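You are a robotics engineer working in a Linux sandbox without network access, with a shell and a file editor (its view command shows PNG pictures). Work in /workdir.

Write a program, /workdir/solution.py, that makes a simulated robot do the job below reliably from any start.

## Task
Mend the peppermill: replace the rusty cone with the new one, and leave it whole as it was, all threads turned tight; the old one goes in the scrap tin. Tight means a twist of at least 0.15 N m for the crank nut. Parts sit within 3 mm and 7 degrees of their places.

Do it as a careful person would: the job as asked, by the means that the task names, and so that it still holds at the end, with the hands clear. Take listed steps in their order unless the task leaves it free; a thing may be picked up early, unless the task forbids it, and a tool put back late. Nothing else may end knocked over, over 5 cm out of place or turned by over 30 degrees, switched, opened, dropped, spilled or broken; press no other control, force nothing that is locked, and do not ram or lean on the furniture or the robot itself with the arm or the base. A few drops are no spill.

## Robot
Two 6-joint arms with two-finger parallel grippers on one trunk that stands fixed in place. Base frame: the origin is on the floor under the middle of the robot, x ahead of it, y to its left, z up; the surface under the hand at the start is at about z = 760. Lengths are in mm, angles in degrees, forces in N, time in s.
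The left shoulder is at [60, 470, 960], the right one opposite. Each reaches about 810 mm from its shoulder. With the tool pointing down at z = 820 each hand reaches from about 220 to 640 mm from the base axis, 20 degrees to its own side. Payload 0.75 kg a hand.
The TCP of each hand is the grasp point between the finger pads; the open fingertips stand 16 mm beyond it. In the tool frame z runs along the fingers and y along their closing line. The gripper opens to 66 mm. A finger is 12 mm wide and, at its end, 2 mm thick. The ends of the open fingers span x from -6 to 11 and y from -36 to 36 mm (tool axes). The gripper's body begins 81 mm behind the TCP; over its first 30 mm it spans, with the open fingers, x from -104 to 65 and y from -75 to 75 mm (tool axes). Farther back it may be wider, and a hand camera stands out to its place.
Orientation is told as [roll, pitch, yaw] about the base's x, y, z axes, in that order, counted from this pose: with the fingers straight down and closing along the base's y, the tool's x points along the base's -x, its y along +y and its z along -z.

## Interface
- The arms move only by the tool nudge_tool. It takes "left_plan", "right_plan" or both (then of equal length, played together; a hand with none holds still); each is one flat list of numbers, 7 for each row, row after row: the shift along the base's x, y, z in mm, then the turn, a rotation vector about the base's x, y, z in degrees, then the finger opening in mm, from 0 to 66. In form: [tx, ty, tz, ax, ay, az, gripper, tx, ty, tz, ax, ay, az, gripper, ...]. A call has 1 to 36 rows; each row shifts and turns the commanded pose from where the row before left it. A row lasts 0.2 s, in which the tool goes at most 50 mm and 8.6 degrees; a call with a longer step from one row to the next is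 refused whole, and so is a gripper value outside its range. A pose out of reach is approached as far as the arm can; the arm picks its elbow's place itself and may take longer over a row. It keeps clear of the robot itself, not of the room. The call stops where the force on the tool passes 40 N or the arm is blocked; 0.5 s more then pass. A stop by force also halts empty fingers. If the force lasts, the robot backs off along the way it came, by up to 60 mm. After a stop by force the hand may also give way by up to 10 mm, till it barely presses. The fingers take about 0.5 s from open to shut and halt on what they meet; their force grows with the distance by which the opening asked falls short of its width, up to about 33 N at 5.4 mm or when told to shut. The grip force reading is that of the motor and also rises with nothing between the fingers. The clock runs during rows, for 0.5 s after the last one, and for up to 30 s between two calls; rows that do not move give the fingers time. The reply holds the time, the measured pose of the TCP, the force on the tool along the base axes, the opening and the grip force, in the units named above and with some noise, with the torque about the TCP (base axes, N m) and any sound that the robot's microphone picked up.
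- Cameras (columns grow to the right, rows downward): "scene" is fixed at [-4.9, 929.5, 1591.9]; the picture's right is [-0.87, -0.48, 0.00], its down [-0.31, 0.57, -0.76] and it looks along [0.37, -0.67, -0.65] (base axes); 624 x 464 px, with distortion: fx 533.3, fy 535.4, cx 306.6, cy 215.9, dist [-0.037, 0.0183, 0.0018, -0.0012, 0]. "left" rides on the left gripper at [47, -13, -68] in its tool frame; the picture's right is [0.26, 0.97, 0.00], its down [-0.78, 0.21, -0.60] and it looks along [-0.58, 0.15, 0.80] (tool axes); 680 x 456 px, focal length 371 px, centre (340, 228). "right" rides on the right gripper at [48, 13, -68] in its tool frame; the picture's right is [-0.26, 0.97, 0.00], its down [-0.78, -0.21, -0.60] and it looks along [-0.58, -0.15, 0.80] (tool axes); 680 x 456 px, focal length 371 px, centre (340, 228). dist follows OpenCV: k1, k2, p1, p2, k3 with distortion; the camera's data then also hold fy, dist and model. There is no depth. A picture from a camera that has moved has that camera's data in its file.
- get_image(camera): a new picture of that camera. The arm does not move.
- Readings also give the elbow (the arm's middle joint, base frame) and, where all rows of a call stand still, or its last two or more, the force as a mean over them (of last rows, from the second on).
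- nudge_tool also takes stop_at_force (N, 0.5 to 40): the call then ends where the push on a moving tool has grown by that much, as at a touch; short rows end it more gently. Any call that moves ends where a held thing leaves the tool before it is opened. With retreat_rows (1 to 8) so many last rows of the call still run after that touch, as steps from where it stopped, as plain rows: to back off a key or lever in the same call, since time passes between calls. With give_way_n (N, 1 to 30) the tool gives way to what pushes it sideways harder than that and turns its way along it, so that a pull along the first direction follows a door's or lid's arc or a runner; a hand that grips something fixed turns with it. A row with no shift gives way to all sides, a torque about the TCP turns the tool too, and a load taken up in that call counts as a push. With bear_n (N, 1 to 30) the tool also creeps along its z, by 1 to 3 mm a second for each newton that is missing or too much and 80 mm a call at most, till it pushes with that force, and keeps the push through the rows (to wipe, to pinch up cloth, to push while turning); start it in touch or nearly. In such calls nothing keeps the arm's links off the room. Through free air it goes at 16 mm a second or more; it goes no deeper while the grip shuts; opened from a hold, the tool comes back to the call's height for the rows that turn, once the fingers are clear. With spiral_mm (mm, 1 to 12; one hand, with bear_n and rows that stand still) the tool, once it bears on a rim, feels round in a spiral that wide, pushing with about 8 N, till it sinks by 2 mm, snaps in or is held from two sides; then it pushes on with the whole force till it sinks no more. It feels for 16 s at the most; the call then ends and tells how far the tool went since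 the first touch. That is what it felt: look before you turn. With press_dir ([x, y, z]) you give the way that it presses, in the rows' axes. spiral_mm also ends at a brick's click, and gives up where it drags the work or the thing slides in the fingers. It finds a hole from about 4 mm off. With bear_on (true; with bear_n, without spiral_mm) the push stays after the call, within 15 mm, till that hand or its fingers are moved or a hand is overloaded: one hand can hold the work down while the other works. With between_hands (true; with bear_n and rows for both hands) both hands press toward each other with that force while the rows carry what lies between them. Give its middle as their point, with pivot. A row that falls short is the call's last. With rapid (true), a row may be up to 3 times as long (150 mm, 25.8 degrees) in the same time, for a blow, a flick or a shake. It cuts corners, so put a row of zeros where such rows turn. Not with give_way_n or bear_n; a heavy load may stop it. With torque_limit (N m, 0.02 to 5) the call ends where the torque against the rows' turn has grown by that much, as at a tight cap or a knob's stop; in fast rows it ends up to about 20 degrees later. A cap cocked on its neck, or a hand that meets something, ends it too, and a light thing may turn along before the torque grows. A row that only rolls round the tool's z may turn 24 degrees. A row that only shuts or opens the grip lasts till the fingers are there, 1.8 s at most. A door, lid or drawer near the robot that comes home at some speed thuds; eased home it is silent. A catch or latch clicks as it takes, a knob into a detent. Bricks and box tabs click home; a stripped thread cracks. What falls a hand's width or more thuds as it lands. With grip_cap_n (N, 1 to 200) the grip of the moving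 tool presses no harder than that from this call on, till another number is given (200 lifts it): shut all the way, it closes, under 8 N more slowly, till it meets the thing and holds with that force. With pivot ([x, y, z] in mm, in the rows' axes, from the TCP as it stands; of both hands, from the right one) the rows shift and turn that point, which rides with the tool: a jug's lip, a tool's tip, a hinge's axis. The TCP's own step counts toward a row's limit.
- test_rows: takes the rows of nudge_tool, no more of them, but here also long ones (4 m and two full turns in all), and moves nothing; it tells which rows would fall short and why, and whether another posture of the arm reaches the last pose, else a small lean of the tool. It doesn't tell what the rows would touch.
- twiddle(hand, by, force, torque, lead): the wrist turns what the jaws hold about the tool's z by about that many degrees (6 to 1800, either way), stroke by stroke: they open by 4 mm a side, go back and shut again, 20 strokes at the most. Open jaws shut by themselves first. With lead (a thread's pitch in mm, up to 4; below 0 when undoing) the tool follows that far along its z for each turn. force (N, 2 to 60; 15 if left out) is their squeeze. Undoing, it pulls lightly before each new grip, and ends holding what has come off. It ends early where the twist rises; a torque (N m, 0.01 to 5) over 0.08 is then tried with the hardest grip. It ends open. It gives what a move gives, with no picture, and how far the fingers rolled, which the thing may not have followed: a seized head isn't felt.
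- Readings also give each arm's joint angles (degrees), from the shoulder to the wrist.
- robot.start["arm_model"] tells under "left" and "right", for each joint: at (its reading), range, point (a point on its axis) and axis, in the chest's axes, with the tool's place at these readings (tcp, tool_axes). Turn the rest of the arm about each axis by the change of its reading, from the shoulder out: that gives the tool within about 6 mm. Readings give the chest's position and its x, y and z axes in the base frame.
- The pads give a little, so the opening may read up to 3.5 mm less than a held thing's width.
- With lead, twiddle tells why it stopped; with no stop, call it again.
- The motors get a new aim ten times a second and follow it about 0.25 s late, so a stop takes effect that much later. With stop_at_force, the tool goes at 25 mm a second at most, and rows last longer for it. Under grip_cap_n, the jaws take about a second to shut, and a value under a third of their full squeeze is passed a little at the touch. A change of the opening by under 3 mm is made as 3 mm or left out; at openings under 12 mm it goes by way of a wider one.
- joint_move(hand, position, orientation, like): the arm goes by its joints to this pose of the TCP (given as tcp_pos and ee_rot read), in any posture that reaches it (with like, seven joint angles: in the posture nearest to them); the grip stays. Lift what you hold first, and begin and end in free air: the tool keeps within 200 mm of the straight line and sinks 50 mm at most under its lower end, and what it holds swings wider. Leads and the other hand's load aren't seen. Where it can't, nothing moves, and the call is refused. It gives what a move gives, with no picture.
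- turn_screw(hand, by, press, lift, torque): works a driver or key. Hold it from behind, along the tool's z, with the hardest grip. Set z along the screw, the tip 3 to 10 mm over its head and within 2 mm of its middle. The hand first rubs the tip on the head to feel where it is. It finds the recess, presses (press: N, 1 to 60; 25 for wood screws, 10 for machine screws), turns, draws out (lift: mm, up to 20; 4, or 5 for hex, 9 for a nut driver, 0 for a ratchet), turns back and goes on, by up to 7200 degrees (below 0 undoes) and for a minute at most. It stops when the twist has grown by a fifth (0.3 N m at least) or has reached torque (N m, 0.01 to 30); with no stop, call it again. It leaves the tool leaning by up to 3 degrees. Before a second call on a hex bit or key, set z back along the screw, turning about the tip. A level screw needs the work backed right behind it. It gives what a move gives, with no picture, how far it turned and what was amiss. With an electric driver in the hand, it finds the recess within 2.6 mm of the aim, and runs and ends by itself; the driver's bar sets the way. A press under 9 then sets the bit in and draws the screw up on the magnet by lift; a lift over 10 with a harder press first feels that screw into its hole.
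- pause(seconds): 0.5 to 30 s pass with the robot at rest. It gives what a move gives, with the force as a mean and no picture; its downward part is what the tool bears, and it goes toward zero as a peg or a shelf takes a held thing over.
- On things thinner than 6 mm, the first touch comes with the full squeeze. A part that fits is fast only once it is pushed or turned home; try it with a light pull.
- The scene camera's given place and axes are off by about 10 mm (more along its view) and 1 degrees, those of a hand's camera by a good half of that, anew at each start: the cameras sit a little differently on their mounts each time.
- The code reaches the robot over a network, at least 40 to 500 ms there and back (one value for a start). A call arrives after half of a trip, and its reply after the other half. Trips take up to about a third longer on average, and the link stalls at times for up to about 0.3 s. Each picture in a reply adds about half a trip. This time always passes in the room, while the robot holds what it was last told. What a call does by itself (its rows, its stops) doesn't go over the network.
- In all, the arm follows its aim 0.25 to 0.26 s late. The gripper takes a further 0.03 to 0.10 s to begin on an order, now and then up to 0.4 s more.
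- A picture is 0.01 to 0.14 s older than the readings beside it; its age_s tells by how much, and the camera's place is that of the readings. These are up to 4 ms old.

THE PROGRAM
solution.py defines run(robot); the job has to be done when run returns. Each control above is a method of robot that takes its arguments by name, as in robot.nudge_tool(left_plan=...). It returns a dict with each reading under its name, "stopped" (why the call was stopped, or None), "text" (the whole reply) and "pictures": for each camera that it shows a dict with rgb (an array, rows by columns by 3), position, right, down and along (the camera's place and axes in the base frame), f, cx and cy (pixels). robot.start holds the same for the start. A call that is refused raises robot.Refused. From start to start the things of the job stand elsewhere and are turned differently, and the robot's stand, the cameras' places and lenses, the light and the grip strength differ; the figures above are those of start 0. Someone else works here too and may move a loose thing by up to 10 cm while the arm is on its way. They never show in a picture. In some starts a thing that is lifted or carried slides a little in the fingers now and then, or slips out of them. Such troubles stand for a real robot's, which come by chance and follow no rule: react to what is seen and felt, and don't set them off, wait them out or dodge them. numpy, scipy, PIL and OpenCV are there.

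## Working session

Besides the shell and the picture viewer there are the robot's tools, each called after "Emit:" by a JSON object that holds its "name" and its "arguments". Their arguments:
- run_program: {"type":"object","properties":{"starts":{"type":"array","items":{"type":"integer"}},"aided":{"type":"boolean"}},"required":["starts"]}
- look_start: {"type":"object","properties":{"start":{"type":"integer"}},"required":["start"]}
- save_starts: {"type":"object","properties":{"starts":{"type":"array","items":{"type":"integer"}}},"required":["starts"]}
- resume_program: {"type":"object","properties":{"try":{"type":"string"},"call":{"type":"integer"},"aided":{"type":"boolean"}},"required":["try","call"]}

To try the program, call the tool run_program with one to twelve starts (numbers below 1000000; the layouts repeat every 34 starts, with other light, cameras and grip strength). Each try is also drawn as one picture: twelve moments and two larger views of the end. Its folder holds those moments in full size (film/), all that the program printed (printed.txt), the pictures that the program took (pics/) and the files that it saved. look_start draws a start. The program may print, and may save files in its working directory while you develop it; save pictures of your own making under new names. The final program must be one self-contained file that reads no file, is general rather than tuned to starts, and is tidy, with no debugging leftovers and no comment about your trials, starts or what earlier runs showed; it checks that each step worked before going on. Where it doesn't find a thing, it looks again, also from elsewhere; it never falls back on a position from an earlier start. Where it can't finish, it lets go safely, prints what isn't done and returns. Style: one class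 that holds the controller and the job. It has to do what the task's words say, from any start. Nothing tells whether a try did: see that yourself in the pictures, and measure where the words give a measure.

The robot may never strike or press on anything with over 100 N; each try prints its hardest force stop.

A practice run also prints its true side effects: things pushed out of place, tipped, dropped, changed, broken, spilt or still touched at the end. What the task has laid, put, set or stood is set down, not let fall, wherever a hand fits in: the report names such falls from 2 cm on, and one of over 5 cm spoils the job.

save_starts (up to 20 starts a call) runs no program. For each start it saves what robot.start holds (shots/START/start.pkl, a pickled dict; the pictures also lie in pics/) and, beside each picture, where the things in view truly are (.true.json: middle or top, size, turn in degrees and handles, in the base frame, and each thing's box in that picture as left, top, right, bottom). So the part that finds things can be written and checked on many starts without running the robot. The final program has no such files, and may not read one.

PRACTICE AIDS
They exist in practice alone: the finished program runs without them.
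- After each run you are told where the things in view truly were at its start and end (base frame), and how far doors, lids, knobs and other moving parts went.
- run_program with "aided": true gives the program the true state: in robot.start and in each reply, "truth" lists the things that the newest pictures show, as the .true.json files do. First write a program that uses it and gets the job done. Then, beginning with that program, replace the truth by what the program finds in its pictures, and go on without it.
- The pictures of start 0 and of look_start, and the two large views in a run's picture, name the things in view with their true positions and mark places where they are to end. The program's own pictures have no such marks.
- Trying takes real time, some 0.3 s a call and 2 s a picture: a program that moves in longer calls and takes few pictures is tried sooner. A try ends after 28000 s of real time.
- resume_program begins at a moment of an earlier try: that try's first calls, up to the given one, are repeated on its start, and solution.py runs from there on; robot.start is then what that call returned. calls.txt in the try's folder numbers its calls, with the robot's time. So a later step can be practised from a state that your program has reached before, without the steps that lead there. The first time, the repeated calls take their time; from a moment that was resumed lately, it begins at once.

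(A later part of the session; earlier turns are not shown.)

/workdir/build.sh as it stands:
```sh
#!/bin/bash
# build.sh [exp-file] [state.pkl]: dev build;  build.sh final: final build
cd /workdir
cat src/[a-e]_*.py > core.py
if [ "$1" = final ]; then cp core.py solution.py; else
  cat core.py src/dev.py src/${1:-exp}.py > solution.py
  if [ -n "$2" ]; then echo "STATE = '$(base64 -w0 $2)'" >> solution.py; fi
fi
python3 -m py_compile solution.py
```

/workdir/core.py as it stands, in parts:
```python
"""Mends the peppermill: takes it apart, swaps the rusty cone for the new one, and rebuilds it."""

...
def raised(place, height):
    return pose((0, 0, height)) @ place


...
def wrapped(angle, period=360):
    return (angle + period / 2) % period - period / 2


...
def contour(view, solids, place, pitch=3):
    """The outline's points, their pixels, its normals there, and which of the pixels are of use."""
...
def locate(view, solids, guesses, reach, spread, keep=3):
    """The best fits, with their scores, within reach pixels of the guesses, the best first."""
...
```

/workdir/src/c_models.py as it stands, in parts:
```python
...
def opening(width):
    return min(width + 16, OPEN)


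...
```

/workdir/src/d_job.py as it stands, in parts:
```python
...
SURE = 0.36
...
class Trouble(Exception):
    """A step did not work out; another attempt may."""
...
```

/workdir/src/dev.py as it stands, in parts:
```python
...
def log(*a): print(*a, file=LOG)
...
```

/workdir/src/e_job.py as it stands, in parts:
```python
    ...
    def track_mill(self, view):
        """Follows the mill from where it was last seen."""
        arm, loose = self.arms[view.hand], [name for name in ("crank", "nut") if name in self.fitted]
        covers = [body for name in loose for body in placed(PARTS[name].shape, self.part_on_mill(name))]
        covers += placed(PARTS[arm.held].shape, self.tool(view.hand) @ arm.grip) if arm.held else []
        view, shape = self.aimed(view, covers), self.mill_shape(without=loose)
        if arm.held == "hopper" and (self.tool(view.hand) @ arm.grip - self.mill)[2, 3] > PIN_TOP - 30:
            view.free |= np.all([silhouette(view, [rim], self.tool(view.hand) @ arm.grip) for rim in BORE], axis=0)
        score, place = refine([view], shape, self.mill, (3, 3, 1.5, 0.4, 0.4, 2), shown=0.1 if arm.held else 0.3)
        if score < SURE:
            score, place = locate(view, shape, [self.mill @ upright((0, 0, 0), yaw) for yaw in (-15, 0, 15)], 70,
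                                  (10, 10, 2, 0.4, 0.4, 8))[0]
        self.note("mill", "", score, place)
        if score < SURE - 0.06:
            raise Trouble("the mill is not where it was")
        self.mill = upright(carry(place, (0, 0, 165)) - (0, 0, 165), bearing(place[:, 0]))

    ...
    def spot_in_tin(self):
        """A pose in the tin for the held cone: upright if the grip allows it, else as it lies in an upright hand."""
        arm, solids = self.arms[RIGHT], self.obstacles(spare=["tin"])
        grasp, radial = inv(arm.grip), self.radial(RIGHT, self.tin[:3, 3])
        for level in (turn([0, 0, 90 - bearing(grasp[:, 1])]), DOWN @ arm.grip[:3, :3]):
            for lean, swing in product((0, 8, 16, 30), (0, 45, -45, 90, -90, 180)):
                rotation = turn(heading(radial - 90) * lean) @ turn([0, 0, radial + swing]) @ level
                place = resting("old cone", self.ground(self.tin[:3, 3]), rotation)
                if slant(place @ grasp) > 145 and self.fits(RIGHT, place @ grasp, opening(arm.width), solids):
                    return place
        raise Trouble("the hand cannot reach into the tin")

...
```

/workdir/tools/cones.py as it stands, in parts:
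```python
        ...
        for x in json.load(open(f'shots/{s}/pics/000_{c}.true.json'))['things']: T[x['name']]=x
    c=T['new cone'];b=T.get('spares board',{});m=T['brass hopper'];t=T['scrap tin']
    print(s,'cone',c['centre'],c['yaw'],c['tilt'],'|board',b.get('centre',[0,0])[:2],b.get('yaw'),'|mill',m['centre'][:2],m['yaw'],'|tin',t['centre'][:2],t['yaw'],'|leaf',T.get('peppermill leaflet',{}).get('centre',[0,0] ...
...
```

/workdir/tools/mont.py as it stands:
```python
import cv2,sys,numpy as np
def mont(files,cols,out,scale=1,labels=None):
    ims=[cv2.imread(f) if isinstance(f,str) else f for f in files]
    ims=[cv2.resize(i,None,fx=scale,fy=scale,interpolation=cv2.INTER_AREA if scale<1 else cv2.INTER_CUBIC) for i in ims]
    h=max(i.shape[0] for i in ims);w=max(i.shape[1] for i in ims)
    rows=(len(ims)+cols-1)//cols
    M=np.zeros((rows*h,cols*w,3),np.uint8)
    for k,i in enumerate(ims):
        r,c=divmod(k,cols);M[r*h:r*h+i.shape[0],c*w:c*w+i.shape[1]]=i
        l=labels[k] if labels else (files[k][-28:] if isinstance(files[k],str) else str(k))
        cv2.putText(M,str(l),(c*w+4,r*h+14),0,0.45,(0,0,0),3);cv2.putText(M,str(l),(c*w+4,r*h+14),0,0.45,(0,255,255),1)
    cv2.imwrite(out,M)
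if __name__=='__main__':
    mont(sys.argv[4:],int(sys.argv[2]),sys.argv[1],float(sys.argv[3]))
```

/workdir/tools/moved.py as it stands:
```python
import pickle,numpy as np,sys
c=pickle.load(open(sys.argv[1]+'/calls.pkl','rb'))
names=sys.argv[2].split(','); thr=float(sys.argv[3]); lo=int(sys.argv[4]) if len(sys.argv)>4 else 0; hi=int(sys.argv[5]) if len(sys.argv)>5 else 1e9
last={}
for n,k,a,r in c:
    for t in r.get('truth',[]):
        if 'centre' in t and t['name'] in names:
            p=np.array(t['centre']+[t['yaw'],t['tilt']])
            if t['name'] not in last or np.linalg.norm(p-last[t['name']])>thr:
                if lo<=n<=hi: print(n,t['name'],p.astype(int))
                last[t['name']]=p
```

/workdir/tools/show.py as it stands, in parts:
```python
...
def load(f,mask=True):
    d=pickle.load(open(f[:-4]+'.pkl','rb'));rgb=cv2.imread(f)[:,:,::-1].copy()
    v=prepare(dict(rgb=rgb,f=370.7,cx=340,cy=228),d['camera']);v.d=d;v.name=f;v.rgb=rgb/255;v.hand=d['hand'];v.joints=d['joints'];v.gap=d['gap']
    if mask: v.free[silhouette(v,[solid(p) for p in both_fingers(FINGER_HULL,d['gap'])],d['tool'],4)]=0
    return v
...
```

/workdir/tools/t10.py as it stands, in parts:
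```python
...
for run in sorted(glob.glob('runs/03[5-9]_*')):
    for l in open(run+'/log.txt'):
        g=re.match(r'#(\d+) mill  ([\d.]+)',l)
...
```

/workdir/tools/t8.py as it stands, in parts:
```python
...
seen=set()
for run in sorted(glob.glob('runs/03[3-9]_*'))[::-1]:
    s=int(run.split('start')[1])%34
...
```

```bash
cd /workdir && python3 - <<'E'
import sys; sys.path.insert(0,'tools')
from show import *
for n,k,a,r in pickle.load(open('runs/039_start39/calls.pkl','rb')):
    if 369<=n<=385: print(n,k,r.get('right_tcp_pos'),r.get('right_ee_rot'),r.get('right_ft_force'),r.get('right_finger_gap'),[(t['name'][:5],t['centre']) for t in r.get('truth',[]) if t['name'] in('scrap tin','rusty cone')])
E
python3 tools/mont.py v/a.png 3 0.9 runs/039_start39/v37[02].png runs/039_start39/v38[24].png
```

```text
369 nudge_tool [288.5, -56.2, 818.3] [0.0, 6.3, 120.2] [1.3, 4.2, -6.3] 18.3 [('rusty', [294.0, -63.0, 794.0]), ('scrap', [465.0, -162.0, 772.0])]
370 get_image None None None None [('rusty', [294.0, -63.0, 794.0]), ('scrap', [465.0, -162.0, 772.0])]
371 nudge_tool [462.3, -160.0, 825.7] [0.1, 7.3, 81.3] [-7.0, -6.8, 0.5] 18.3 [('rusty', [464.0, -165.0, 802.0]), ('scrap', [465.0, -162.0, 772.0])]
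372 get_image None None None None [('rusty', [464.0, -165.0, 802.0]), ('scrap', [465.0, -162.0, 772.0])]
373 nudge_tool [464.7, -156.1, 822.1] [0.0, 6.5, 81.2] [-8.4, -7.1, 0.3] 18.3 [('rusty', [467.0, -161.0, 798.0]), ('scrap', [465.0, -162.0, 772.0])]
374 nudge_tool [465.4, -156.0, 809.6] [-0.3, 6.5, 81.3] [1.2, 1.6, 1.4] 18.3 [('rusty', [468.0, -161.0, 785.0]), ('scrap', [465.0, -162.0, 772.0])]
375 nudge_tool [466.0, -156.8, 807.0] [-0.4, 6.7, 81.3] [-8.7, -8.2, 5.6] 18.3 [('rusty', [468.0, -162.0, 783.0]), ('scrap', [465.0, -162.0, 772.0])]
376 nudge_tool [467.1, -156.1, 807.0] [-0.7, 6.5, 81.3] [2.4, 2.5, 10.4] 18.3 [('rusty', [469.0, -161.0, 783.0]), ('scrap', [465.0, -162.0, 772.0])]
377 nudge_tool [467.7, -155.4, 807.2] [-0.8, 6.2, 81.2] [1.1, 0.9, -2.1] 18.6 [('rusty', [470.0, -161.0, 785.0]), ('scrap', [445.0, -158.0, 772.0])]
378 nudge_tool [467.4, -156.9, 808.4] [-0.7, 6.7, 81.3] [-3.5, -3.8, 0.0] 34.4 [('rusty', [471.0, -161.0, 783.0]), ('scrap', [445.0, -158.0, 772.0])]
379 nudge_tool [465.3, -157.7, 835.6] [-0.4, 6.8, 81.0] [2.6, 0.4, -3.7] 34.4 [('rusty', [471.0, -161.0, 783.0]), ('scrap', [445.0, -158.0, 772.0])]
380 nudge_tool [464.9, -156.8, 835.9] [-0.3, 6.6, 81.1] [0.3, 0.5, -4.2] 66.0 [('rusty', [471.0, -161.0, 783.0]), ('scrap', [445.0, -158.0, 772.0])]
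381 nudge_tool [436.0, -162.3, 886.6] [2.1, -0.5, 6.3] [8.6, 7.4, -1.1] 66.0 [('rusty', [471.0, -161.0, 783.0]), ('scrap', [445.0, -158.0, 772.0])]
382 get_image None None None None [('rusty', [471.0, -161.0, 783.0]), ('scrap', [445.0, -158.0, 772.0])]
383 nudge_tool [440.7, -225.6, 887.7] [0.0, -15.9, 65.9] [7.6, 3.4, -0.7] 66.0 [('rusty', [471.0, -161.0, 783.0]), ('scrap', [445.0, -158.0, 772.0])]
384 get_image None None None None [('rusty', [471.0, -161.0, 783.0]), ('scrap', [445.0, -158.0, 772.0])]
385 nudge_tool [440.6, -225.9, 887.7] [0.0, -15.9, 65.9] [6.8, 3.7, -1.9] 66.0 [('rusty', [471.0, -161.0, 783.0]), ('scrap', [445.0, -158.0, 772.0])]
```

View /workdir/v/a.png

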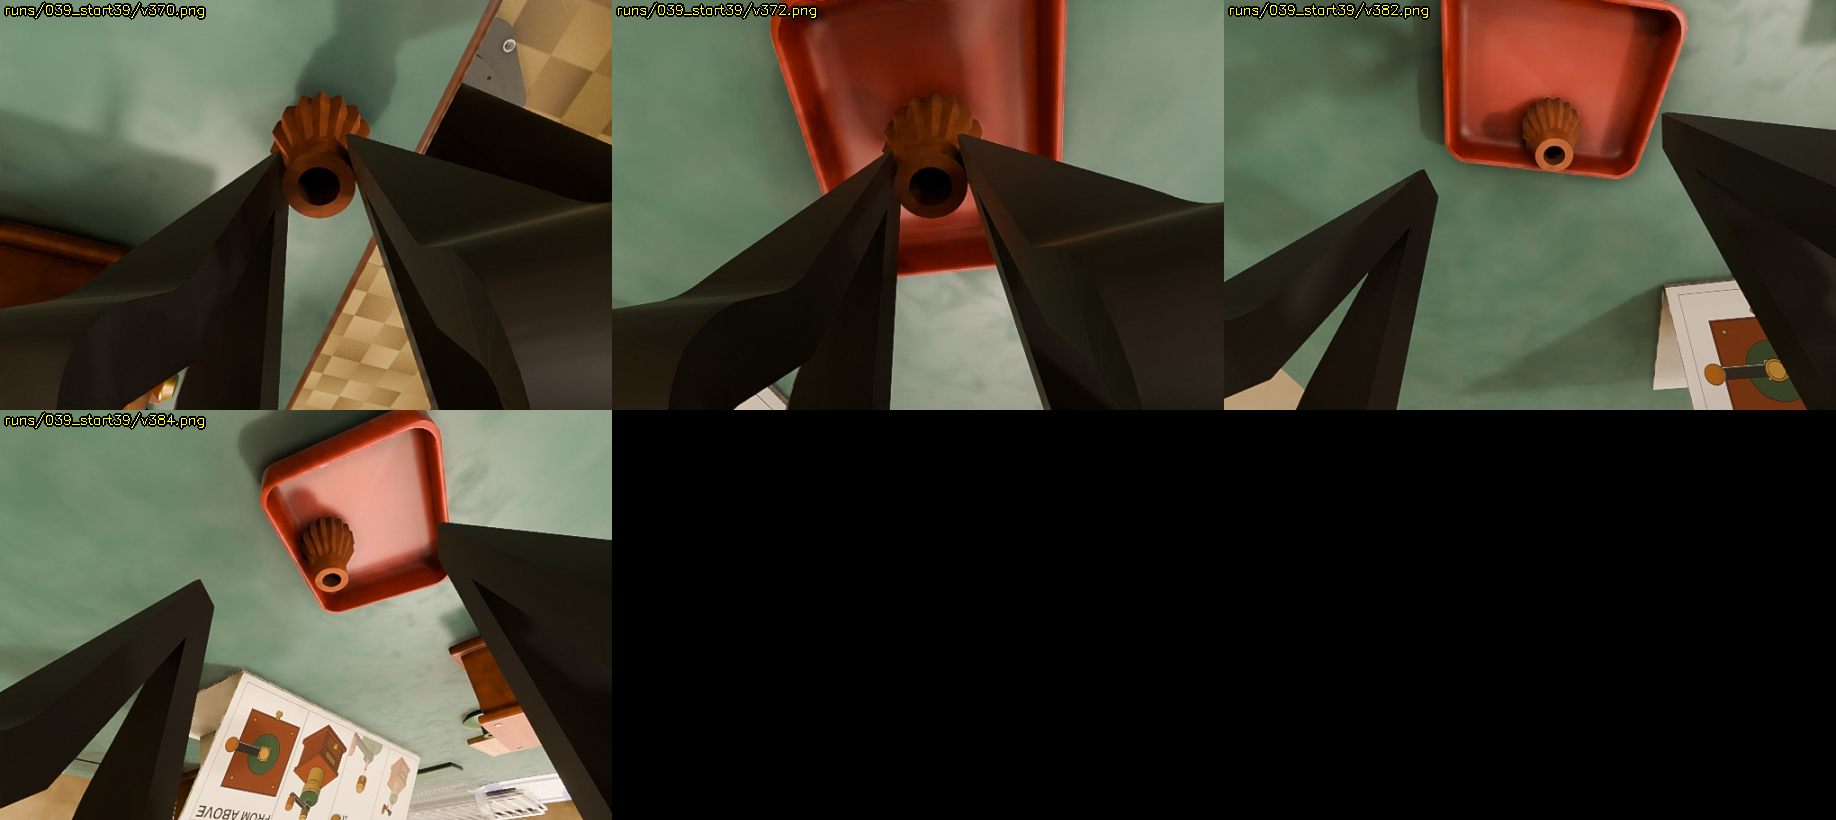

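```bash
cd /workdir && python3 - <<'E'
import sys,re; sys.path.insert(0,'tools')
from show import *
for run in sorted(glob.glob('runs/03[3-9]_*')):
    P={}
    for n,k,a,r in pickle.load(open(run+'/calls.pkl','rb')):
        for t in r.get('truth',[]):
            if t['name'] in('scrap tin','spares board','peppermill'): P.setdefault(t['name'],[]).append(t['centre'][:2]+[t['yaw']])
    d=re.findall(r'down old cone ([-\d.]+) err \[ *[-\d.]+ +[-\d.]+ +([-\d.]+).*F \[.*, (.*)\]',open(run+'/log.txt').read())
    print(run[5:],*['%s %d/%d'%(k[:3],norm(np.subtract(v[-1],v[0])[:2]),abs(wrapped(v[-1][2]-v[0][2]))) for k,v in sorted(P.items())],d[-1][1:] if d else '',end=' | ' if int(run[-1])%2 else '\n')
E
```

```text
033_start12 pep 0/0 scr 0/0 spa 1/0 
033_start13 pep 0/0 scr 0/0 spa 0/0  | 033_start15 pep 1/2 scr 0/0 spa 0/0  | 033_start16 pep 0/0 scr 0/0 spa 1/0 
033_start4 pep 0/0 scr 0/0 spa 0/0 
033_start9 pep 0/0 scr 0/0 spa 1/0  | 034_start12 pep 10/13 scr 0/0 spa 0/0 ('3.7', '13.0')
034_start13 pep 6/8 scr 0/0 spa 0/0 ('1.1', '3.9') | 034_start15 pep 8/4 scr 0/0 spa 0/0 ('2.8', '9.4') | 034_start16 pep 3/7 scr 0/0 spa 0/0 ('3.', '12.2')
034_start4 pep 5/1 scr 0/0 spa 0/0 ('6.8', '1.5')
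034_start9 pep 5/3 scr 0/0 spa 3/2 ('4.6', '10.6') | 035_start17 pep 5/3 scr 0/0 spa 0/0 ('2.4', '9.9') | 035_start18 pep 6/5 scr 0/0 spa 0/0 ('2.', '13.1')
035_start19 pep 3/2 scr 0/0 spa 1/0 ('3.5', '14.0') | 035_start20 pep 9/4 scr 0/0 spa 0/0 ('3.1', '9.3')
035_start21 pep 5/9 scr 0/0 spa 0/0 ('2.1', '10.9') | 035_start22 pep 3/0 scr 0/0 spa 0/0 ('2.7', '9.4')
035_start23 pep 6/5 scr 0/0 spa 0/0 ('4.8', '13.8') | 035_start38 pep 0/0 scr 0/0 spa 0/0 
036_start0 pep 0/0 scr 0/0 spa 0/0 
037_start24 pep 1/3 scr 0/0 spa 0/0 ('3.1', '13.3')
037_start26 pep 3/2 scr 0/0 spa 1/1 ('3.3', '13.7')
037_start27 pep 5/1 scr 0/0 spa 1/0 ('2.4', '10.4') | 037_start28 pep 9/4 scr 0/0 spa 0/0 ('2.9', '15.1')
037_start29 pep 5/4 scr 0/0 spa 0/0 ('2.8', '11.8') | 037_start30 pep 5/4 scr 0/0 spa 0/0 ('2.9', '12.0')
038_start10 pep 3/3 scr 0/0 spa 0/0 ('2.8', '10.7')
038_start22 pep 6/4 scr 0/0 spa 0/0 ('2.6', '12.7')
038_start31 pep 1/4 scr 0/0 spa 0/0 ('3.3', '12.2') | 038_start32 pep 2/2 scr 0/0 spa 0/0 ('2.3', '12.5')
038_start33 pep 3/2 scr 0/0 spa 0/0 ('5.', '14.1') | 038_start4 pep 2/1 scr 0/0 spa 0/0 ('3.8', '10.0')
039_start35 pep 5/3 scr 0/0 spa 2/0 ('3.5', '9.8') | 039_start36 pep 5/1 scr 0/0 spa 0/0 ('3.7', '11.1')
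039_start39 pep 5/9 scr 20/2 spa 0/0 ('2.1', '10.4') | 039_start40 pep 4/1 scr 0/0 spa 0/0 ('3.3', '14.6')
039_start61 pep 6/2 scr 1/0 spa 1/0 ('2.9', '10.6') | 039_start62 pep 2/3 scr 0/0 spa 0/0 ('2.9', '12.8')
039_start63 pep 4/2 scr 0/0 spa 0/0 ('0.3', '7.0') | 039_start66 pep 4/2 scr 0/0 spa 0/0 ('3.2', '14.3')
```

```bash
cd /workdir && python3 - <<'E'
def sub(f,a,b):
    s=open(f).read(); assert s.count(a)==1,(f,a,s.count(a)); open(f,'w').write(s.replace(a,b))
E='src/e_job.py'
sub(E,'''opening(arm.width), solids):
                    return place
        raise Trouble("the hand cannot reach into the tin")''','''opening(arm.width), solids):
                    return raised(place, 4)
        raise Trouble("the hand cannot reach into the tin")''')
sub(E,'''        if score < SURE:
            score, place = locate(view, shape, [self.mill''','''        if score < SURE and arm.held and contour(view, shape, self.mill)[3].mean() < 0.1:
            return
        if score < SURE:
            score, place = locate(view, shape, [self.mill''')
sub(E,'"""Follows the mill from where it was last seen."""','"""Follows the mill from where it was last seen, unless a held part hides it."""')
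E
./build.sh exp_drop; python3 - <<'E'
import sys,re; sys.path.insert(0,'tools')
from show import *
for run in sorted(glob.glob('runs/03[4-9]_*')):
    P={};F={}
    for n,k,a,r in pickle.load(open(run+'/calls.pkl','rb')):
        T={t['name']:t for t in r.get('truth',[])}
        if 'mill crank' in T and 'peppermill' in T:
            x=(wrapped(T['mill crank']['yaw']-T['peppermill']['yaw']),T['mill crank']['tilt'],T['mill crank']['foot_top_z'][0]-760); P=x; F=F or x
    if 'mended' in open(run+'/printed.txt').read(): print(run[5:],F,P,end=' | ')
E
```

```text
034_start12 (0.0, 0, 160.0) (-2.0, 0, 160.0) | 034_start13 (0.0, 0, 160.0) (-5.0, 0, 160.0) | 034_start15 (0.0, 0, 160.0) (-6.0, 0, 160.0) | 034_start16 (0.0, 0, 160.0) (-4.0, 0, 160.0) | 034_start9 (0.0, 0, 160.0) (-5.0, 0, 160.0) | 035_start17 (0.0, 0, 160.0) (-5.0, 0, 160.0) | 035_start18 (0.0, 0, 160.0) (-3.0, 0, 160.0) | 035_start19 (0.0, 0, 160.0) (-4.0, 0, 160.0) | 035_start20 (0.0, 0, 160.0) (-4.0, 0, 160.0) | 035_start21 (0.0, 0, 160.0) (-3.0, 0, 160.0) | 035_start23 (0.0, 0, 160.0) (-6.0, 0, 160.0) | 037_start24 (0.0, 0, 160.0) (-3.0, 0, 160.0) | 037_start26 (0.0, 0, 160.0) (-3.0, 0, 160.0) | 037_start30 (0.0, 0, 160.0) (-5.0, 0, 160.0) | 038_start10 (0.0, 0, 160.0) (-5.0, 0, 160.0) | 038_start22 (0.0, 0, 160.0) (-6.0, 0, 160.0) | 038_start31 (0.0, 0, 160.0) (-4.0, 0, 160.0) | 038_start33 (0.0, 0, 160.0) (-5.0, 0, 160.0) | 038_start4 (0.0, 0, 160.0) (-5.0, 0, 160.0) | 039_start35 (0.0, 0, 160.0) (-3.0, 0, 160.0) | 039_start39 (0.0, 0, 160.0) (-4.0, 0, 160.0) | 039_start62 (0.0, 0, 160.0) (-4.0, 0, 160.0) | 039_start63 (0.0, 0, 160.0) (-4.0, 0, 160.0) | 
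```

Emit:
{"name": "run_program", "arguments": {"starts": [61,66,35,41,42,43,44,45], "aided": true}}

```text
start 61: the program ran to its end; ended at 2402 s after 1068 calls; force stops 0; side effects: none; picture: runs/040_start61/film.png
truly, at the start (base frame, mm): peppermill middle [424.0, 137.0, 851.0], turned -58.0 degrees; new cone middle [446.0, 341.0, 784.0], turned 82.0 degrees; brass hopper middle [429.0, 141.0, 868.0], turned -58.0 degrees; hopper lid middle [429.0, 141.0, 906.0], turned -58.0 degrees; mill crank middle [447.0, 112.0, 938.0], turned -58.0 degrees; crank nut middle [429.0, 141.0, 940.0], turned -58.0 degrees; scrap top [534.0, -190.0, 764.0], turned -74.0 degrees; spares board middle [516.0, 356.0, 771.0], turned -106.0 degrees; scrap tin middle [534.0, -190.0, 772.0], turned -74.0 degrees
truly, at the end (base frame, mm): peppermill middle [422.0, 141.0, 851.0], turned -56.0 degrees; new cone middle [426.0, 143.0, 863.0], turned 70.0 degrees; brass hopper middle [427.0, 143.0, 868.0], turned -56.0 degrees; hopper lid middle [408.0, 286.0, 774.0], turned 64.0 degrees; mill crank middle [472.0, 149.0, 855.0], turned -57.0 degrees; crank nut middle [370.0, 262.0, 770.0], turned -144.0 degrees; rusty cone middle [538.0, -188.0, 783.0], turned -62.0 degrees; scrap top [534.0, -190.0, 764.0], turned -74.0 degrees; spares board middle [517.0, 356.0, 771.0], turned -106.0 degrees; scrap tin middle [534.0, -190.0, 772.0], turned -74.0 degrees; peppermill leaflet middle [756.0, 86.0, 893.0], turned -91.0 degrees
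truly, parts that move: nutcracker lever turns from 0 (shut) to 100 (open) degrees: 100 at the start, 100 to 100 on the way, 100 at the end
Setback: injected drop.
Setback: injected drop.
Setback: injected drop.
Setback: the crank was not found.
Setback: the crank was not found.
Setback: the crank was not found.
Setback: the crank was not found.
Setback: the crank was not found.
Setback: the crank was not found.
Setback: the crank was not found.
Setback: the crank was not found.
Setback: the mill is not where it was.
Setback: the crank was not found.
Setback: the crank was not found.
Setback: the crank was not found.
Setback: the crank was not found.
Setback: the crank was not found.
Setback: the mill is not where it was.
EXC

start 66: the program ran to its end; ended at 2355 s after 1157 calls; force stops 0; side effects: sm nut is still touched; picture: runs/040_start66/film.png
truly, at the start (base frame, mm): peppermill middle [437.0, 92.0, 851.0], turned -85.0 degrees; new cone middle [488.0, 405.0, 789.0], turned 10.0 degrees; brass hopper middle [443.0, 93.0, 868.0], turned -85.0 degrees; hopper lid middle [443.0, 93.0, 906.0], turned -85.0 degrees; mill crank middle [446.0, 59.0, 938.0], turned -85.0 degrees; crank nut middle [443.0, 93.0, 940.0], turned -85.0 degrees; scrap top [496.0, -163.0, 764.0], turned -97.0 degrees; scrap tin middle [496.0, -163.0, 772.0], turned -97.0 degrees; spares board middle [462.0, 420.0, 771.0], turned -104.0 degrees
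truly, at the end (base frame, mm): peppermill middle [434.0, 95.0, 851.0], turned -108.0 degrees; brass hopper middle [441.0, 93.0, 868.0], turned -94.0 degrees; hopper lid middle [440.0, 93.0, 906.0], turned 18.0 degrees; mill crank middle [429.0, 61.0, 937.0], turned -109.0 degrees; crank nut middle [440.0, 93.0, 941.0], turned -22.0 degrees; rusty cone middle [501.0, -160.0, 783.0], turned -136.0 degrees; scrap tin middle [496.0, -163.0, 772.0], turned -97.0 degrees; peppermill leaflet middle [755.0, 239.0, 893.0], turned -96.0 degrees; spares board middle [459.0, 421.0, 771.0], turned -104.0 degrees
Setback: injected drop.
Setback: injected drop.
Setback: injected drop.
Setback: the hopper is not where it was.
Setback: injected drop.
Setback: the lid is not where it was.
Setback: the lid is not where it was.
Setback: stopped in row 4 (left hand): the held thing left the tool; the commanded pose is now the measured one.
Setback: the lid is not where it was.
Setback: the lid is not where it was.
Setback: the lid was not found.
EXC

start 35: the program ran to its end; ended at 1404 s after 739 calls; force stops 0; side effects: none; picture: runs/040_start35/film.png
truly, at the start (base frame, mm): peppermill middle [404.0, 128.0, 851.0], turned -84.0 degrees; new cone middle [467.0, 307.0, 789.0], turned 153.0 degrees; brass hopper middle [410.0, 128.0, 868.0], turned -84.0 degrees; hopper lid middle [410.0, 128.0, 906.0], turned -84.0 degrees; mill crank middle [413.0, 95.0, 938.0], turned -84.0 degrees; crank nut middle [410.0, 128.0, 940.0], turned -84.0 degrees; scrap top [465.0, -164.0, 764.0], turned -102.0 degrees; scrap tin middle [465.0, -164.0, 772.0], turned -102.0 degrees; spares board middle [445.0, 308.0, 771.0], turned -115.0 degrees
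truly, at the end (base frame, mm): peppermill middle [402.0, 129.0, 851.0], turned -85.0 degrees; brass hopper middle [409.0, 130.0, 868.0], turned -128.0 degrees; hopper lid middle [408.0, 130.0, 906.0], turned -90.0 degrees; mill crank middle [409.0, 96.0, 938.0], turned -89.0 degrees; crank nut middle [408.0, 130.0, 940.0], turned 148.0 degrees; spares board middle [444.0, 308.0, 771.0], turned -114.0 degrees; scrap tin middle [465.0, -164.0, 772.0], turned -102.0 degrees
Setback: stopped in row 5 (right hand): the held thing left the tool; the commanded pose is now the measured one.
Setback: injected drop.
Setback: injected drop.
The peppermill is mended.

start 41: the program ran to its end; ended at 1686 s after 941 calls; force stops 0; side effects: sm worn was dropped, not set down; sm crank was dropped, not set down; sm hopper was dropped, not set down; sm cone was dropped, not set down; picture: runs/040_start41/film.png
truly, at the start (base frame, mm): peppermill middle [393.0, 119.0, 851.0], turned -63.0 degrees; new cone middle [361.0, 359.0, 789.0], turned 61.0 degrees; brass hopper middle [398.0, 122.0, 868.0], turned -63.0 degrees; hopper lid middle [398.0, 122.0, 906.0], turned -63.0 degrees; mill crank middle [413.0, 92.0, 938.0], turned -63.0 degrees; crank nut middle [398.0, 122.0, 940.0], turned -63.0 degrees; scrap top [427.0, -130.0, 764.0], turned -70.0 degrees; scrap tin middle [427.0, -130.0, 772.0], turned -70.0 degrees; spares board middle [390.0, 378.0, 771.0], turned -68.0 degrees; peppermill leaflet middle [669.0, 170.0, 893.0], turned -89.0 degrees
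truly, at the end (base frame, mm): peppermill middle [392.0, 122.0, 851.0], turned -63.0 degrees; brass hopper middle [398.0, 125.0, 868.0], turned -172.0 degrees; hopper lid middle [398.0, 125.0, 906.0], turned -75.0 degrees; mill crank middle [410.0, 94.0, 938.0], turned -68.0 degrees; crank nut middle [397.0, 125.0, 940.0], turned 148.0 degrees; rusty cone middle [425.0, -128.0, 778.0], turned -83.0 degrees; scrap top [427.0, -130.0, 764.0], turned -70.0 degrees; spares board middle [395.0, 379.0, 771.0], turned -66.0 degrees; scrap tin middle [427.0, -130.0, 772.0], turned -70.0 degrees
Setback: injected drop.
Setback: the hand cannot get at the old cone.
Setback: injected drop.
Setback: injected drop.
Setback: injected drop.
The peppermill is mended.

start 42: the program ran to its end; ended at 1356 s after 669 calls; force stops 0; side effects: none; picture: runs/040_start42/film.png
truly, at the start (base frame, mm): peppermill middle [451.0, 99.0, 851.0], turned -114.0 degrees; new cone middle [501.0, 260.0, 789.0], turned 127.0 degrees; brass hopper middle [456.0, 97.0, 868.0], turned -114.0 degrees; hopper lid middle [456.0, 97.0, 906.0], turned -114.0 degrees; mill crank middle [443.0, 66.0, 938.0], turned -114.0 degrees; crank nut middle [456.0, 97.0, 940.0], turned -114.0 degrees; scrap top [517.0, -203.0, 764.0], turned -90.0 degrees; spares board middle [466.0, 270.0, 771.0], turned -78.0 degrees; scrap tin middle [517.0, -203.0, 772.0], turned -90.0 degrees
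truly, at the end (base frame, mm): peppermill middle [446.0, 105.0, 851.0], turned -111.0 degrees; new cone middle [484.0, 168.0, 774.0], turned -137.0 degrees; brass hopper middle [483.0, 393.0, 790.0], turned -123.0 degrees; crank nut middle [340.0, 182.0, 770.0], turned 153.0 degrees; rusty cone middle [521.0, -199.0, 783.0], turned -119.0 degrees; scrap top [517.0, -203.0, 764.0], turned -90.0 degrees; spares board middle [466.0, 273.0, 771.0], turned -78.0 degrees; scrap tin middle [517.0, -203.0, 772.0], turned -90.0 degrees
Setback: injected drop.
Setback: injected drop.
Setback: injected drop.
Setback: injected drop.
Setback: the hand cannot get at the new cone.
Setback: the hand cannot get at the new cone.
Setback: the hand cannot get at the new cone.
Setback: the hand cannot get at the new cone.
Setback: the hand cannot get at the new cone.
Setback: the hand cannot get at the new cone.
Setback: the hand cannot get at the new cone.
Setback: the hand cannot get at the new cone.
Setback: the hand cannot get at the new cone.
Setback: the hand cannot get at the new cone.
Setback: the hand cannot get at the new cone.
Setback: the hand cannot get at the new cone.
Setback: the hand cannot get at the new cone.
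Setback: the hand cannot get at the new cone.
Setback: the hand cannot get at the new cone.
Setback: the hand cannot get at the new cone.
Setback: the hand cannot get at the new cone.
Not done: the new cone is not in its place; the hopper is not in its place; the lid is not in its place; the crank is not in its place; the nut is not in its place; the nut is not tightened.

start 43: the program ran to its end; ended at 2532 s after 1058 calls; force stops 0; side effects: sm hopper on the floor; picture: runs/040_start43/film.png
truly, at the start (base frame, mm): peppermill middle [426.0, 128.0, 851.0], turned -113.0 degrees; new cone middle [405.0, 375.0, 785.0], turned 58.0 degrees; brass hopper middle [432.0, 126.0, 868.0], turned -113.0 degrees; hopper lid middle [432.0, 126.0, 906.0], turned -113.0 degrees; mill crank middle [419.0, 95.0, 938.0], turned -113.0 degrees; crank nut middle [432.0, 126.0, 940.0], turned -113.0 degrees; scrap top [470.0, -204.0, 764.0], turned -81.0 degrees; spares board middle [458.0, 333.0, 771.0], turned -61.0 degrees; scrap tin middle [470.0, -204.0, 772.0], turned -81.0 degrees
truly, at the end (base frame, mm): peppermill middle [425.0, 130.0, 851.0], turned -111.0 degrees; new cone middle [430.0, 128.0, 863.0], turned 69.0 degrees; brass hopper middle [176.0, 213.0, 29.0], turned -146.0 degrees; hopper lid middle [520.0, 254.0, 774.0], turned -49.0 degrees; mill crank middle [330.0, 25.0, 777.0], turned -14.0 degrees; crank nut middle [344.0, 250.0, 770.0], turned 120.0 degrees; scrap tin middle [470.0, -204.0, 772.0], turned -81.0 degrees; spares board middle [458.0, 333.0, 771.0], turned -61.0 degrees
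truly, parts that move: nutcracker lever turns from 0 (shut) to 100 (open) degrees: 100 at the start, 100 to 100 on the way, 100 at the end; coffee mill crank turns from 0 (shut) to 360 (open) degrees: 0 at the start, 0 to 0 on the way, 0 at the end
Setback: injected drop.
Setback: injected drop.
Setback: injected drop.
Setback: the hopper was not found.
Setback: the hopper was not found.
Setback: the hopper was not found.
Setback: the hopper was not found.
Setback: the hopper was not found.
Setback: the hopper was not found.
Setback: the hopper was not found.
Setback: the hopper was not found.
Setback: the hopper was not found.
Setback: the hopper was not found.
Setback: the hopper was not found.
Setback: the hopper was not found.
Setback: the hopper was not found.
EXC

start 44: the program ran to its end; ended at 1676 s after 873 calls; force stops 0; side effects: none; picture: runs/040_start44/film.png
truly, at the start (base frame, mm): peppermill middle [430.0, 145.0, 851.0], turned -100.0 degrees; new cone middle [395.0, 318.0, 789.0], turned -71.0 degrees; brass hopper middle [436.0, 144.0, 868.0], turned -100.0 degrees; hopper lid middle [436.0, 144.0, 906.0], turned -100.0 degrees; mill crank middle [430.0, 111.0, 938.0], turned -100.0 degrees; crank nut middle [436.0, 144.0, 940.0], turned -100.0 degrees; scrap top [419.0, -100.0, 764.0], turned -114.0 degrees; scrap tin middle [419.0, -100.0, 772.0], turned -114.0 degrees; spares board middle [373.0, 363.0, 771.0], turned -84.0 degrees; peppermill leaflet middle [654.0, 110.0, 893.0], turned -94.0 degrees
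truly, at the end (base frame, mm): peppermill middle [427.0, 149.0, 851.0], turned -102.0 degrees; brass hopper middle [432.0, 148.0, 868.0], turned 60.0 degrees; hopper lid middle [432.0, 148.0, 906.0], turned -103.0 degrees; mill crank middle [423.0, 116.0, 938.0], turned -107.0 degrees; crank nut middle [433.0, 148.0, 940.0], turned 80.0 degrees; rusty cone middle [423.0, -101.0, 783.0], turned -66.0 degrees; scrap top [419.0, -100.0, 764.0], turned -114.0 degrees; spares board middle [373.0, 363.0, 771.0], turned -84.0 degrees; scrap tin middle [419.0, -100.0, 772.0], turned -114.0 degrees
truly, parts that move: nutcracker lever turns from 0 (shut) to 100 (open) degrees: 100 at the start, 100 to 100 on the way, 100 at the end
Setback: injected drop.
Setback: injected drop.
Setback: injected drop.
Setback: injected drop.
The peppermill is mended.

start 45: the program ran to its end; ended at 1821 s after 901 calls; force stops 0; side effects: none; picture: runs/040_start45/film.png
truly, at the start (base frame, mm): peppermill middle [424.0, 123.0, 851.0], turned -70.0 degrees; new cone middle [466.0, 423.0, 784.0], turned -118.0 degrees; brass hopper middle [430.0, 126.0, 868.0], turned -70.0 degrees; hopper lid middle [430.0, 126.0, 906.0], turned -70.0 degrees; mill crank middle [442.0, 94.0, 938.0], turned -70.0 degrees; crank nut middle [430.0, 126.0, 940.0], turned -70.0 degrees; scrap top [484.0, -143.0, 764.0], turned -109.0 degrees; spares board middle [490.0, 364.0, 771.0], turned -67.0 degrees; scrap tin middle [484.0, -143.0, 772.0], turned -109.0 degrees
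truly, at the end (base frame, mm): peppermill middle [424.0, 127.0, 851.0], turned -66.0 degrees; brass hopper middle [430.0, 129.0, 868.0], turned -66.0 degrees; hopper lid middle [430.0, 129.0, 906.0], turned 32.0 degrees; mill crank middle [443.0, 98.0, 938.0], turned -67.0 degrees; crank nut middle [429.0, 129.0, 940.0], turned 155.0 degrees; spares board middle [498.0, 370.0, 771.0], turned -62.0 degrees; scrap tin middle [484.0, -143.0, 772.0], turned -109.0 degrees
Setback: injected drop.
Setback: injected drop.
Setback: injected drop.
Setback: injected drop.
The peppermill is mended.
```

```bash
cd /workdir; sed -n '/INJECTED DROP/,$p' runs/040_start66/log.txt | grep -v "^== saved\| mill \|grip \|shaft nut\| nut  " | cut -c1-130 | sed -n '/lid/,$p' | tail -75; python3 tools/moved.py runs/040_start66 peppermill 2.5 | tr '\n' ';'
```

```text
#715 examine lid 0.13 [ 493.2 -120.1  794.1] yaw 58 tilt 140
#727 examine lid 0.35 [533.3 198.7 786.2] yaw -2 tilt 179
#731 examine lid 0.08 [416.4 425.3 785.7] yaw -93 tilt 131
#735 hover lid 0.30 [532.9 198.2 785.3] yaw -2 tilt 179
#742 closed lid 0.00 err [-0.6 -0.4  0.3 -0.6  0.3  0.1] F [-0.2, -0.6, 0.2] gap 60.8
#750 down lid 0.00 err [-0.5  1.1 -1.9 -0.   0.3 -0.1] F [-6.0, 2.1, 4.0] gap 60.8
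#758 examine lid 0.30 [537.2 293.9 784.6] yaw 107 tilt 136
#768 examine lid 0.31 [537.1 293.9 784.6] yaw -78 tilt 136
#780 examine lid 0.29 [536.9 294.1 784.7] yaw -73 tilt 136
#784 examine lid 0.10 [283.6 421.1 791.2] yaw -99 tilt 128
#788 examine lid 0.09 [414.8 423.9 790.9] yaw -92 tilt 129
#791 hover lid 0.27 [536.3 292.7 785.3] yaw -78 tilt 136
#791 TROUBLE the lid is not where it was
#800 examine lid 0.29 [536.8 294.1 785.1] yaw -79 tilt 136
#810 examine lid 0.28 [537.1 293.9 784.6] yaw -64 tilt 136
#822 examine lid 0.30 [536.7 293.8 784.4] yaw -74 tilt 136
#826 examine lid 0.11 [421.8 444.  782.4] yaw -107 tilt 135
#826 TROUBLE the lid was not found
#832 shaft lid 0.29 [ 0.2 -0.1 -2.9  2.3  1.  -0. ]
#845 examine lid 0.32 [537.3 294.  784.2] yaw -74 tilt 136
#849 examine lid 0.08 [416.  425.7 787.1] yaw -113 tilt 131
#854 examine lid 0.28 [536.7 294.1 785.2] yaw -73 tilt 136
#864 examine lid 0.33 [537.4 293.9 784.3] yaw -70 tilt 136
#876 examine lid 0.30 [537.1 293.7 784.8] yaw -71 tilt 136
#880 examine lid 0.09 [416.4 423.2 788.6] yaw -107 tilt 128
#883 hover lid 0.35 [536.4 292.8 783.7] yaw -70 tilt 135
#892 closed lid 0.00 err [ 0.3  1.3  0.9  0.6  0.1 -0.2] F [-2.5, 2.9, 1.4] gap 59.8
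#900 down lid 0.00 err [-0.6  1.8 -1.9  0.2 -0.  -0.1] F [-3.4, 2.3, 3.0] gap 59.8
#908 examine lid 0.54 [522.7 289.4 757.7] yaw 117 tilt 0
#911 hover lid 0.64 [522.2 289.1 757.6] yaw 117 tilt 0
#917 closed lid 0.00 err [ 0.8  0.5 -0.2 -0.2 -0.3 -0. ] F [4.1, -0.6, 1.6] gap 18.9
#925 aimed lid 0.00 err [ 0.3 -0.5 -0.8 -0.1 -0.2 -0. ] F [1.0, -1.1, -0.1] gap 18.9
#930 lowered lid 0.00 err [-0.4 -0.5  0.1 -0.1 -0.2 -0.2] F [7.6, -7.9, 5.4] gap 18.9
#935 shaft lid 0.51 [-0.  -0.1  0.4  0.2  0.1  0. ]
#935 shaft lid 0.51 [ 0.1 -0.   0.2  0.2  0.3  0. ]
#940 examine crank 0.49 [340.7 313.7 757.6] yaw 20 tilt 1
#943 hover crank 0.45 [340.6 313.7 757.5] yaw 20 tilt 0
#950 closed crank 0.00 err [-0.2 -0.7 -0.8 -0.3 -0.3 -0.3] F [2.2, -1.5, 1.6] gap 19.2
#959 aimed crank 0.00 err [-0.2 -0.4  1.3  0.1 -0.2 -0.1] F [-3.1, 2.5, -1.1] gap 19.2
#963 lowered crank 0.00 err [-0.4 -1.1  0.1 -0.   0.1 -0.1] F [0.9, -1.6, 0.8] gap 19.2
#968 shaft crank 0.42 [-0.2 -0.  -0.1  7.8  0.1 -0.1]
#968 shaft crank 0.42 [-0.3 -0.2  0.2  8.3  0.1 -0. ]
#973 examine nut 0.61 [453.5 242.5 758. ] yaw -70 tilt 1
#976 hover nut 0.55 [453.  242.7 757.6] yaw -69 tilt 0
#982 closed nut 0.00 err [-0.3  1.  -0.3  0.3  0.5  0. ] F [-1.6, 1.6, 0.2] gap 21.4
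#991 aimed nut 0.00 err [ 0.1 -0.3  1.6  0.2 -0.5  0. ] F [-0.2, 0.9, -1.7] gap 21.4
#995 lowered nut 0.00 err [ 0.1 -0.6  5.5 -0.1 -0.1  0.1] F [-1.1, 0.4, 1.9] gap 21.4
#1017 moments 0.00 9 7 11 10 10 13
#1032 moments 0.00 10 10 9 10 11 13
#1053 moments 0.00 17 12 10 14 16 5
#1070 moments 0.00 11 16 13 15 11 13
#1087 moments 0.00 16 17 9 11 15 11
#1116 moments 0.00 7 11 10 11 8 14 13 11 12 13 16 10 17 12 15 5 11 12
#1141 moments 0.00 12 16 17 13 13 12 11 13 10 13 12 8 13 14 12 14 12 15
k in range(count)], pace=24)
                     ^^^^^^^^^^^^^^^^^^^^^^^^^^^^^^^^
  File "solution.py", line 668, in send
    self.take_reply(self.robot.nudge_tool(**{hand + "_plan": sum(rows[first:first + 36], [])}, **options))
                    ~~~~~~~~~~~~~~~~~~~~~^^^^^^^^^^^^^^^^^^^^^^^^^^^^^^^^^^^^^^^^^^^^^^^^^^^^^^^^^^^^^^^^
  File "solution.py", line 1757, in f
    r = getattr(s.r, k)(**a); s.n += 1; s.tr(r)
           ~~~~~~~~~~~~^^
    nap()
    ~~~^^
       ~~~~~~~~~~~~~^^^^^^^^^^^^^^^^^^^^
  File "solution.py", line 1796, in bell
    def bell(*a): raise RuntimeError('WATCHDOG')
                  ^^^^^^^^^^^^^^^^^^^^^^^^^^^^^^
RuntimeError: WATCHDOG

1 peppermill [437  92 851 -85   0];118 peppermill [435  94 851 -84   0];1027 peppermill [437  96 852 -85   0];1030 peppermill [440  94 852 -87   0];1032 peppermill [436  94 852 -90   0];1048 peppermill [440  95 851 -92   0];1049 peppermill [442  94 851 -94   0];1051 peppermill [444  91 852 -96   0];1053 peppermill [ 436   89  852 -102    1];1066 peppermill [ 434   91  851 -103    0];1082 peppermill [ 436   92  851 -105    0];1102 peppermill [ 434   94  851 -106    0];
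```

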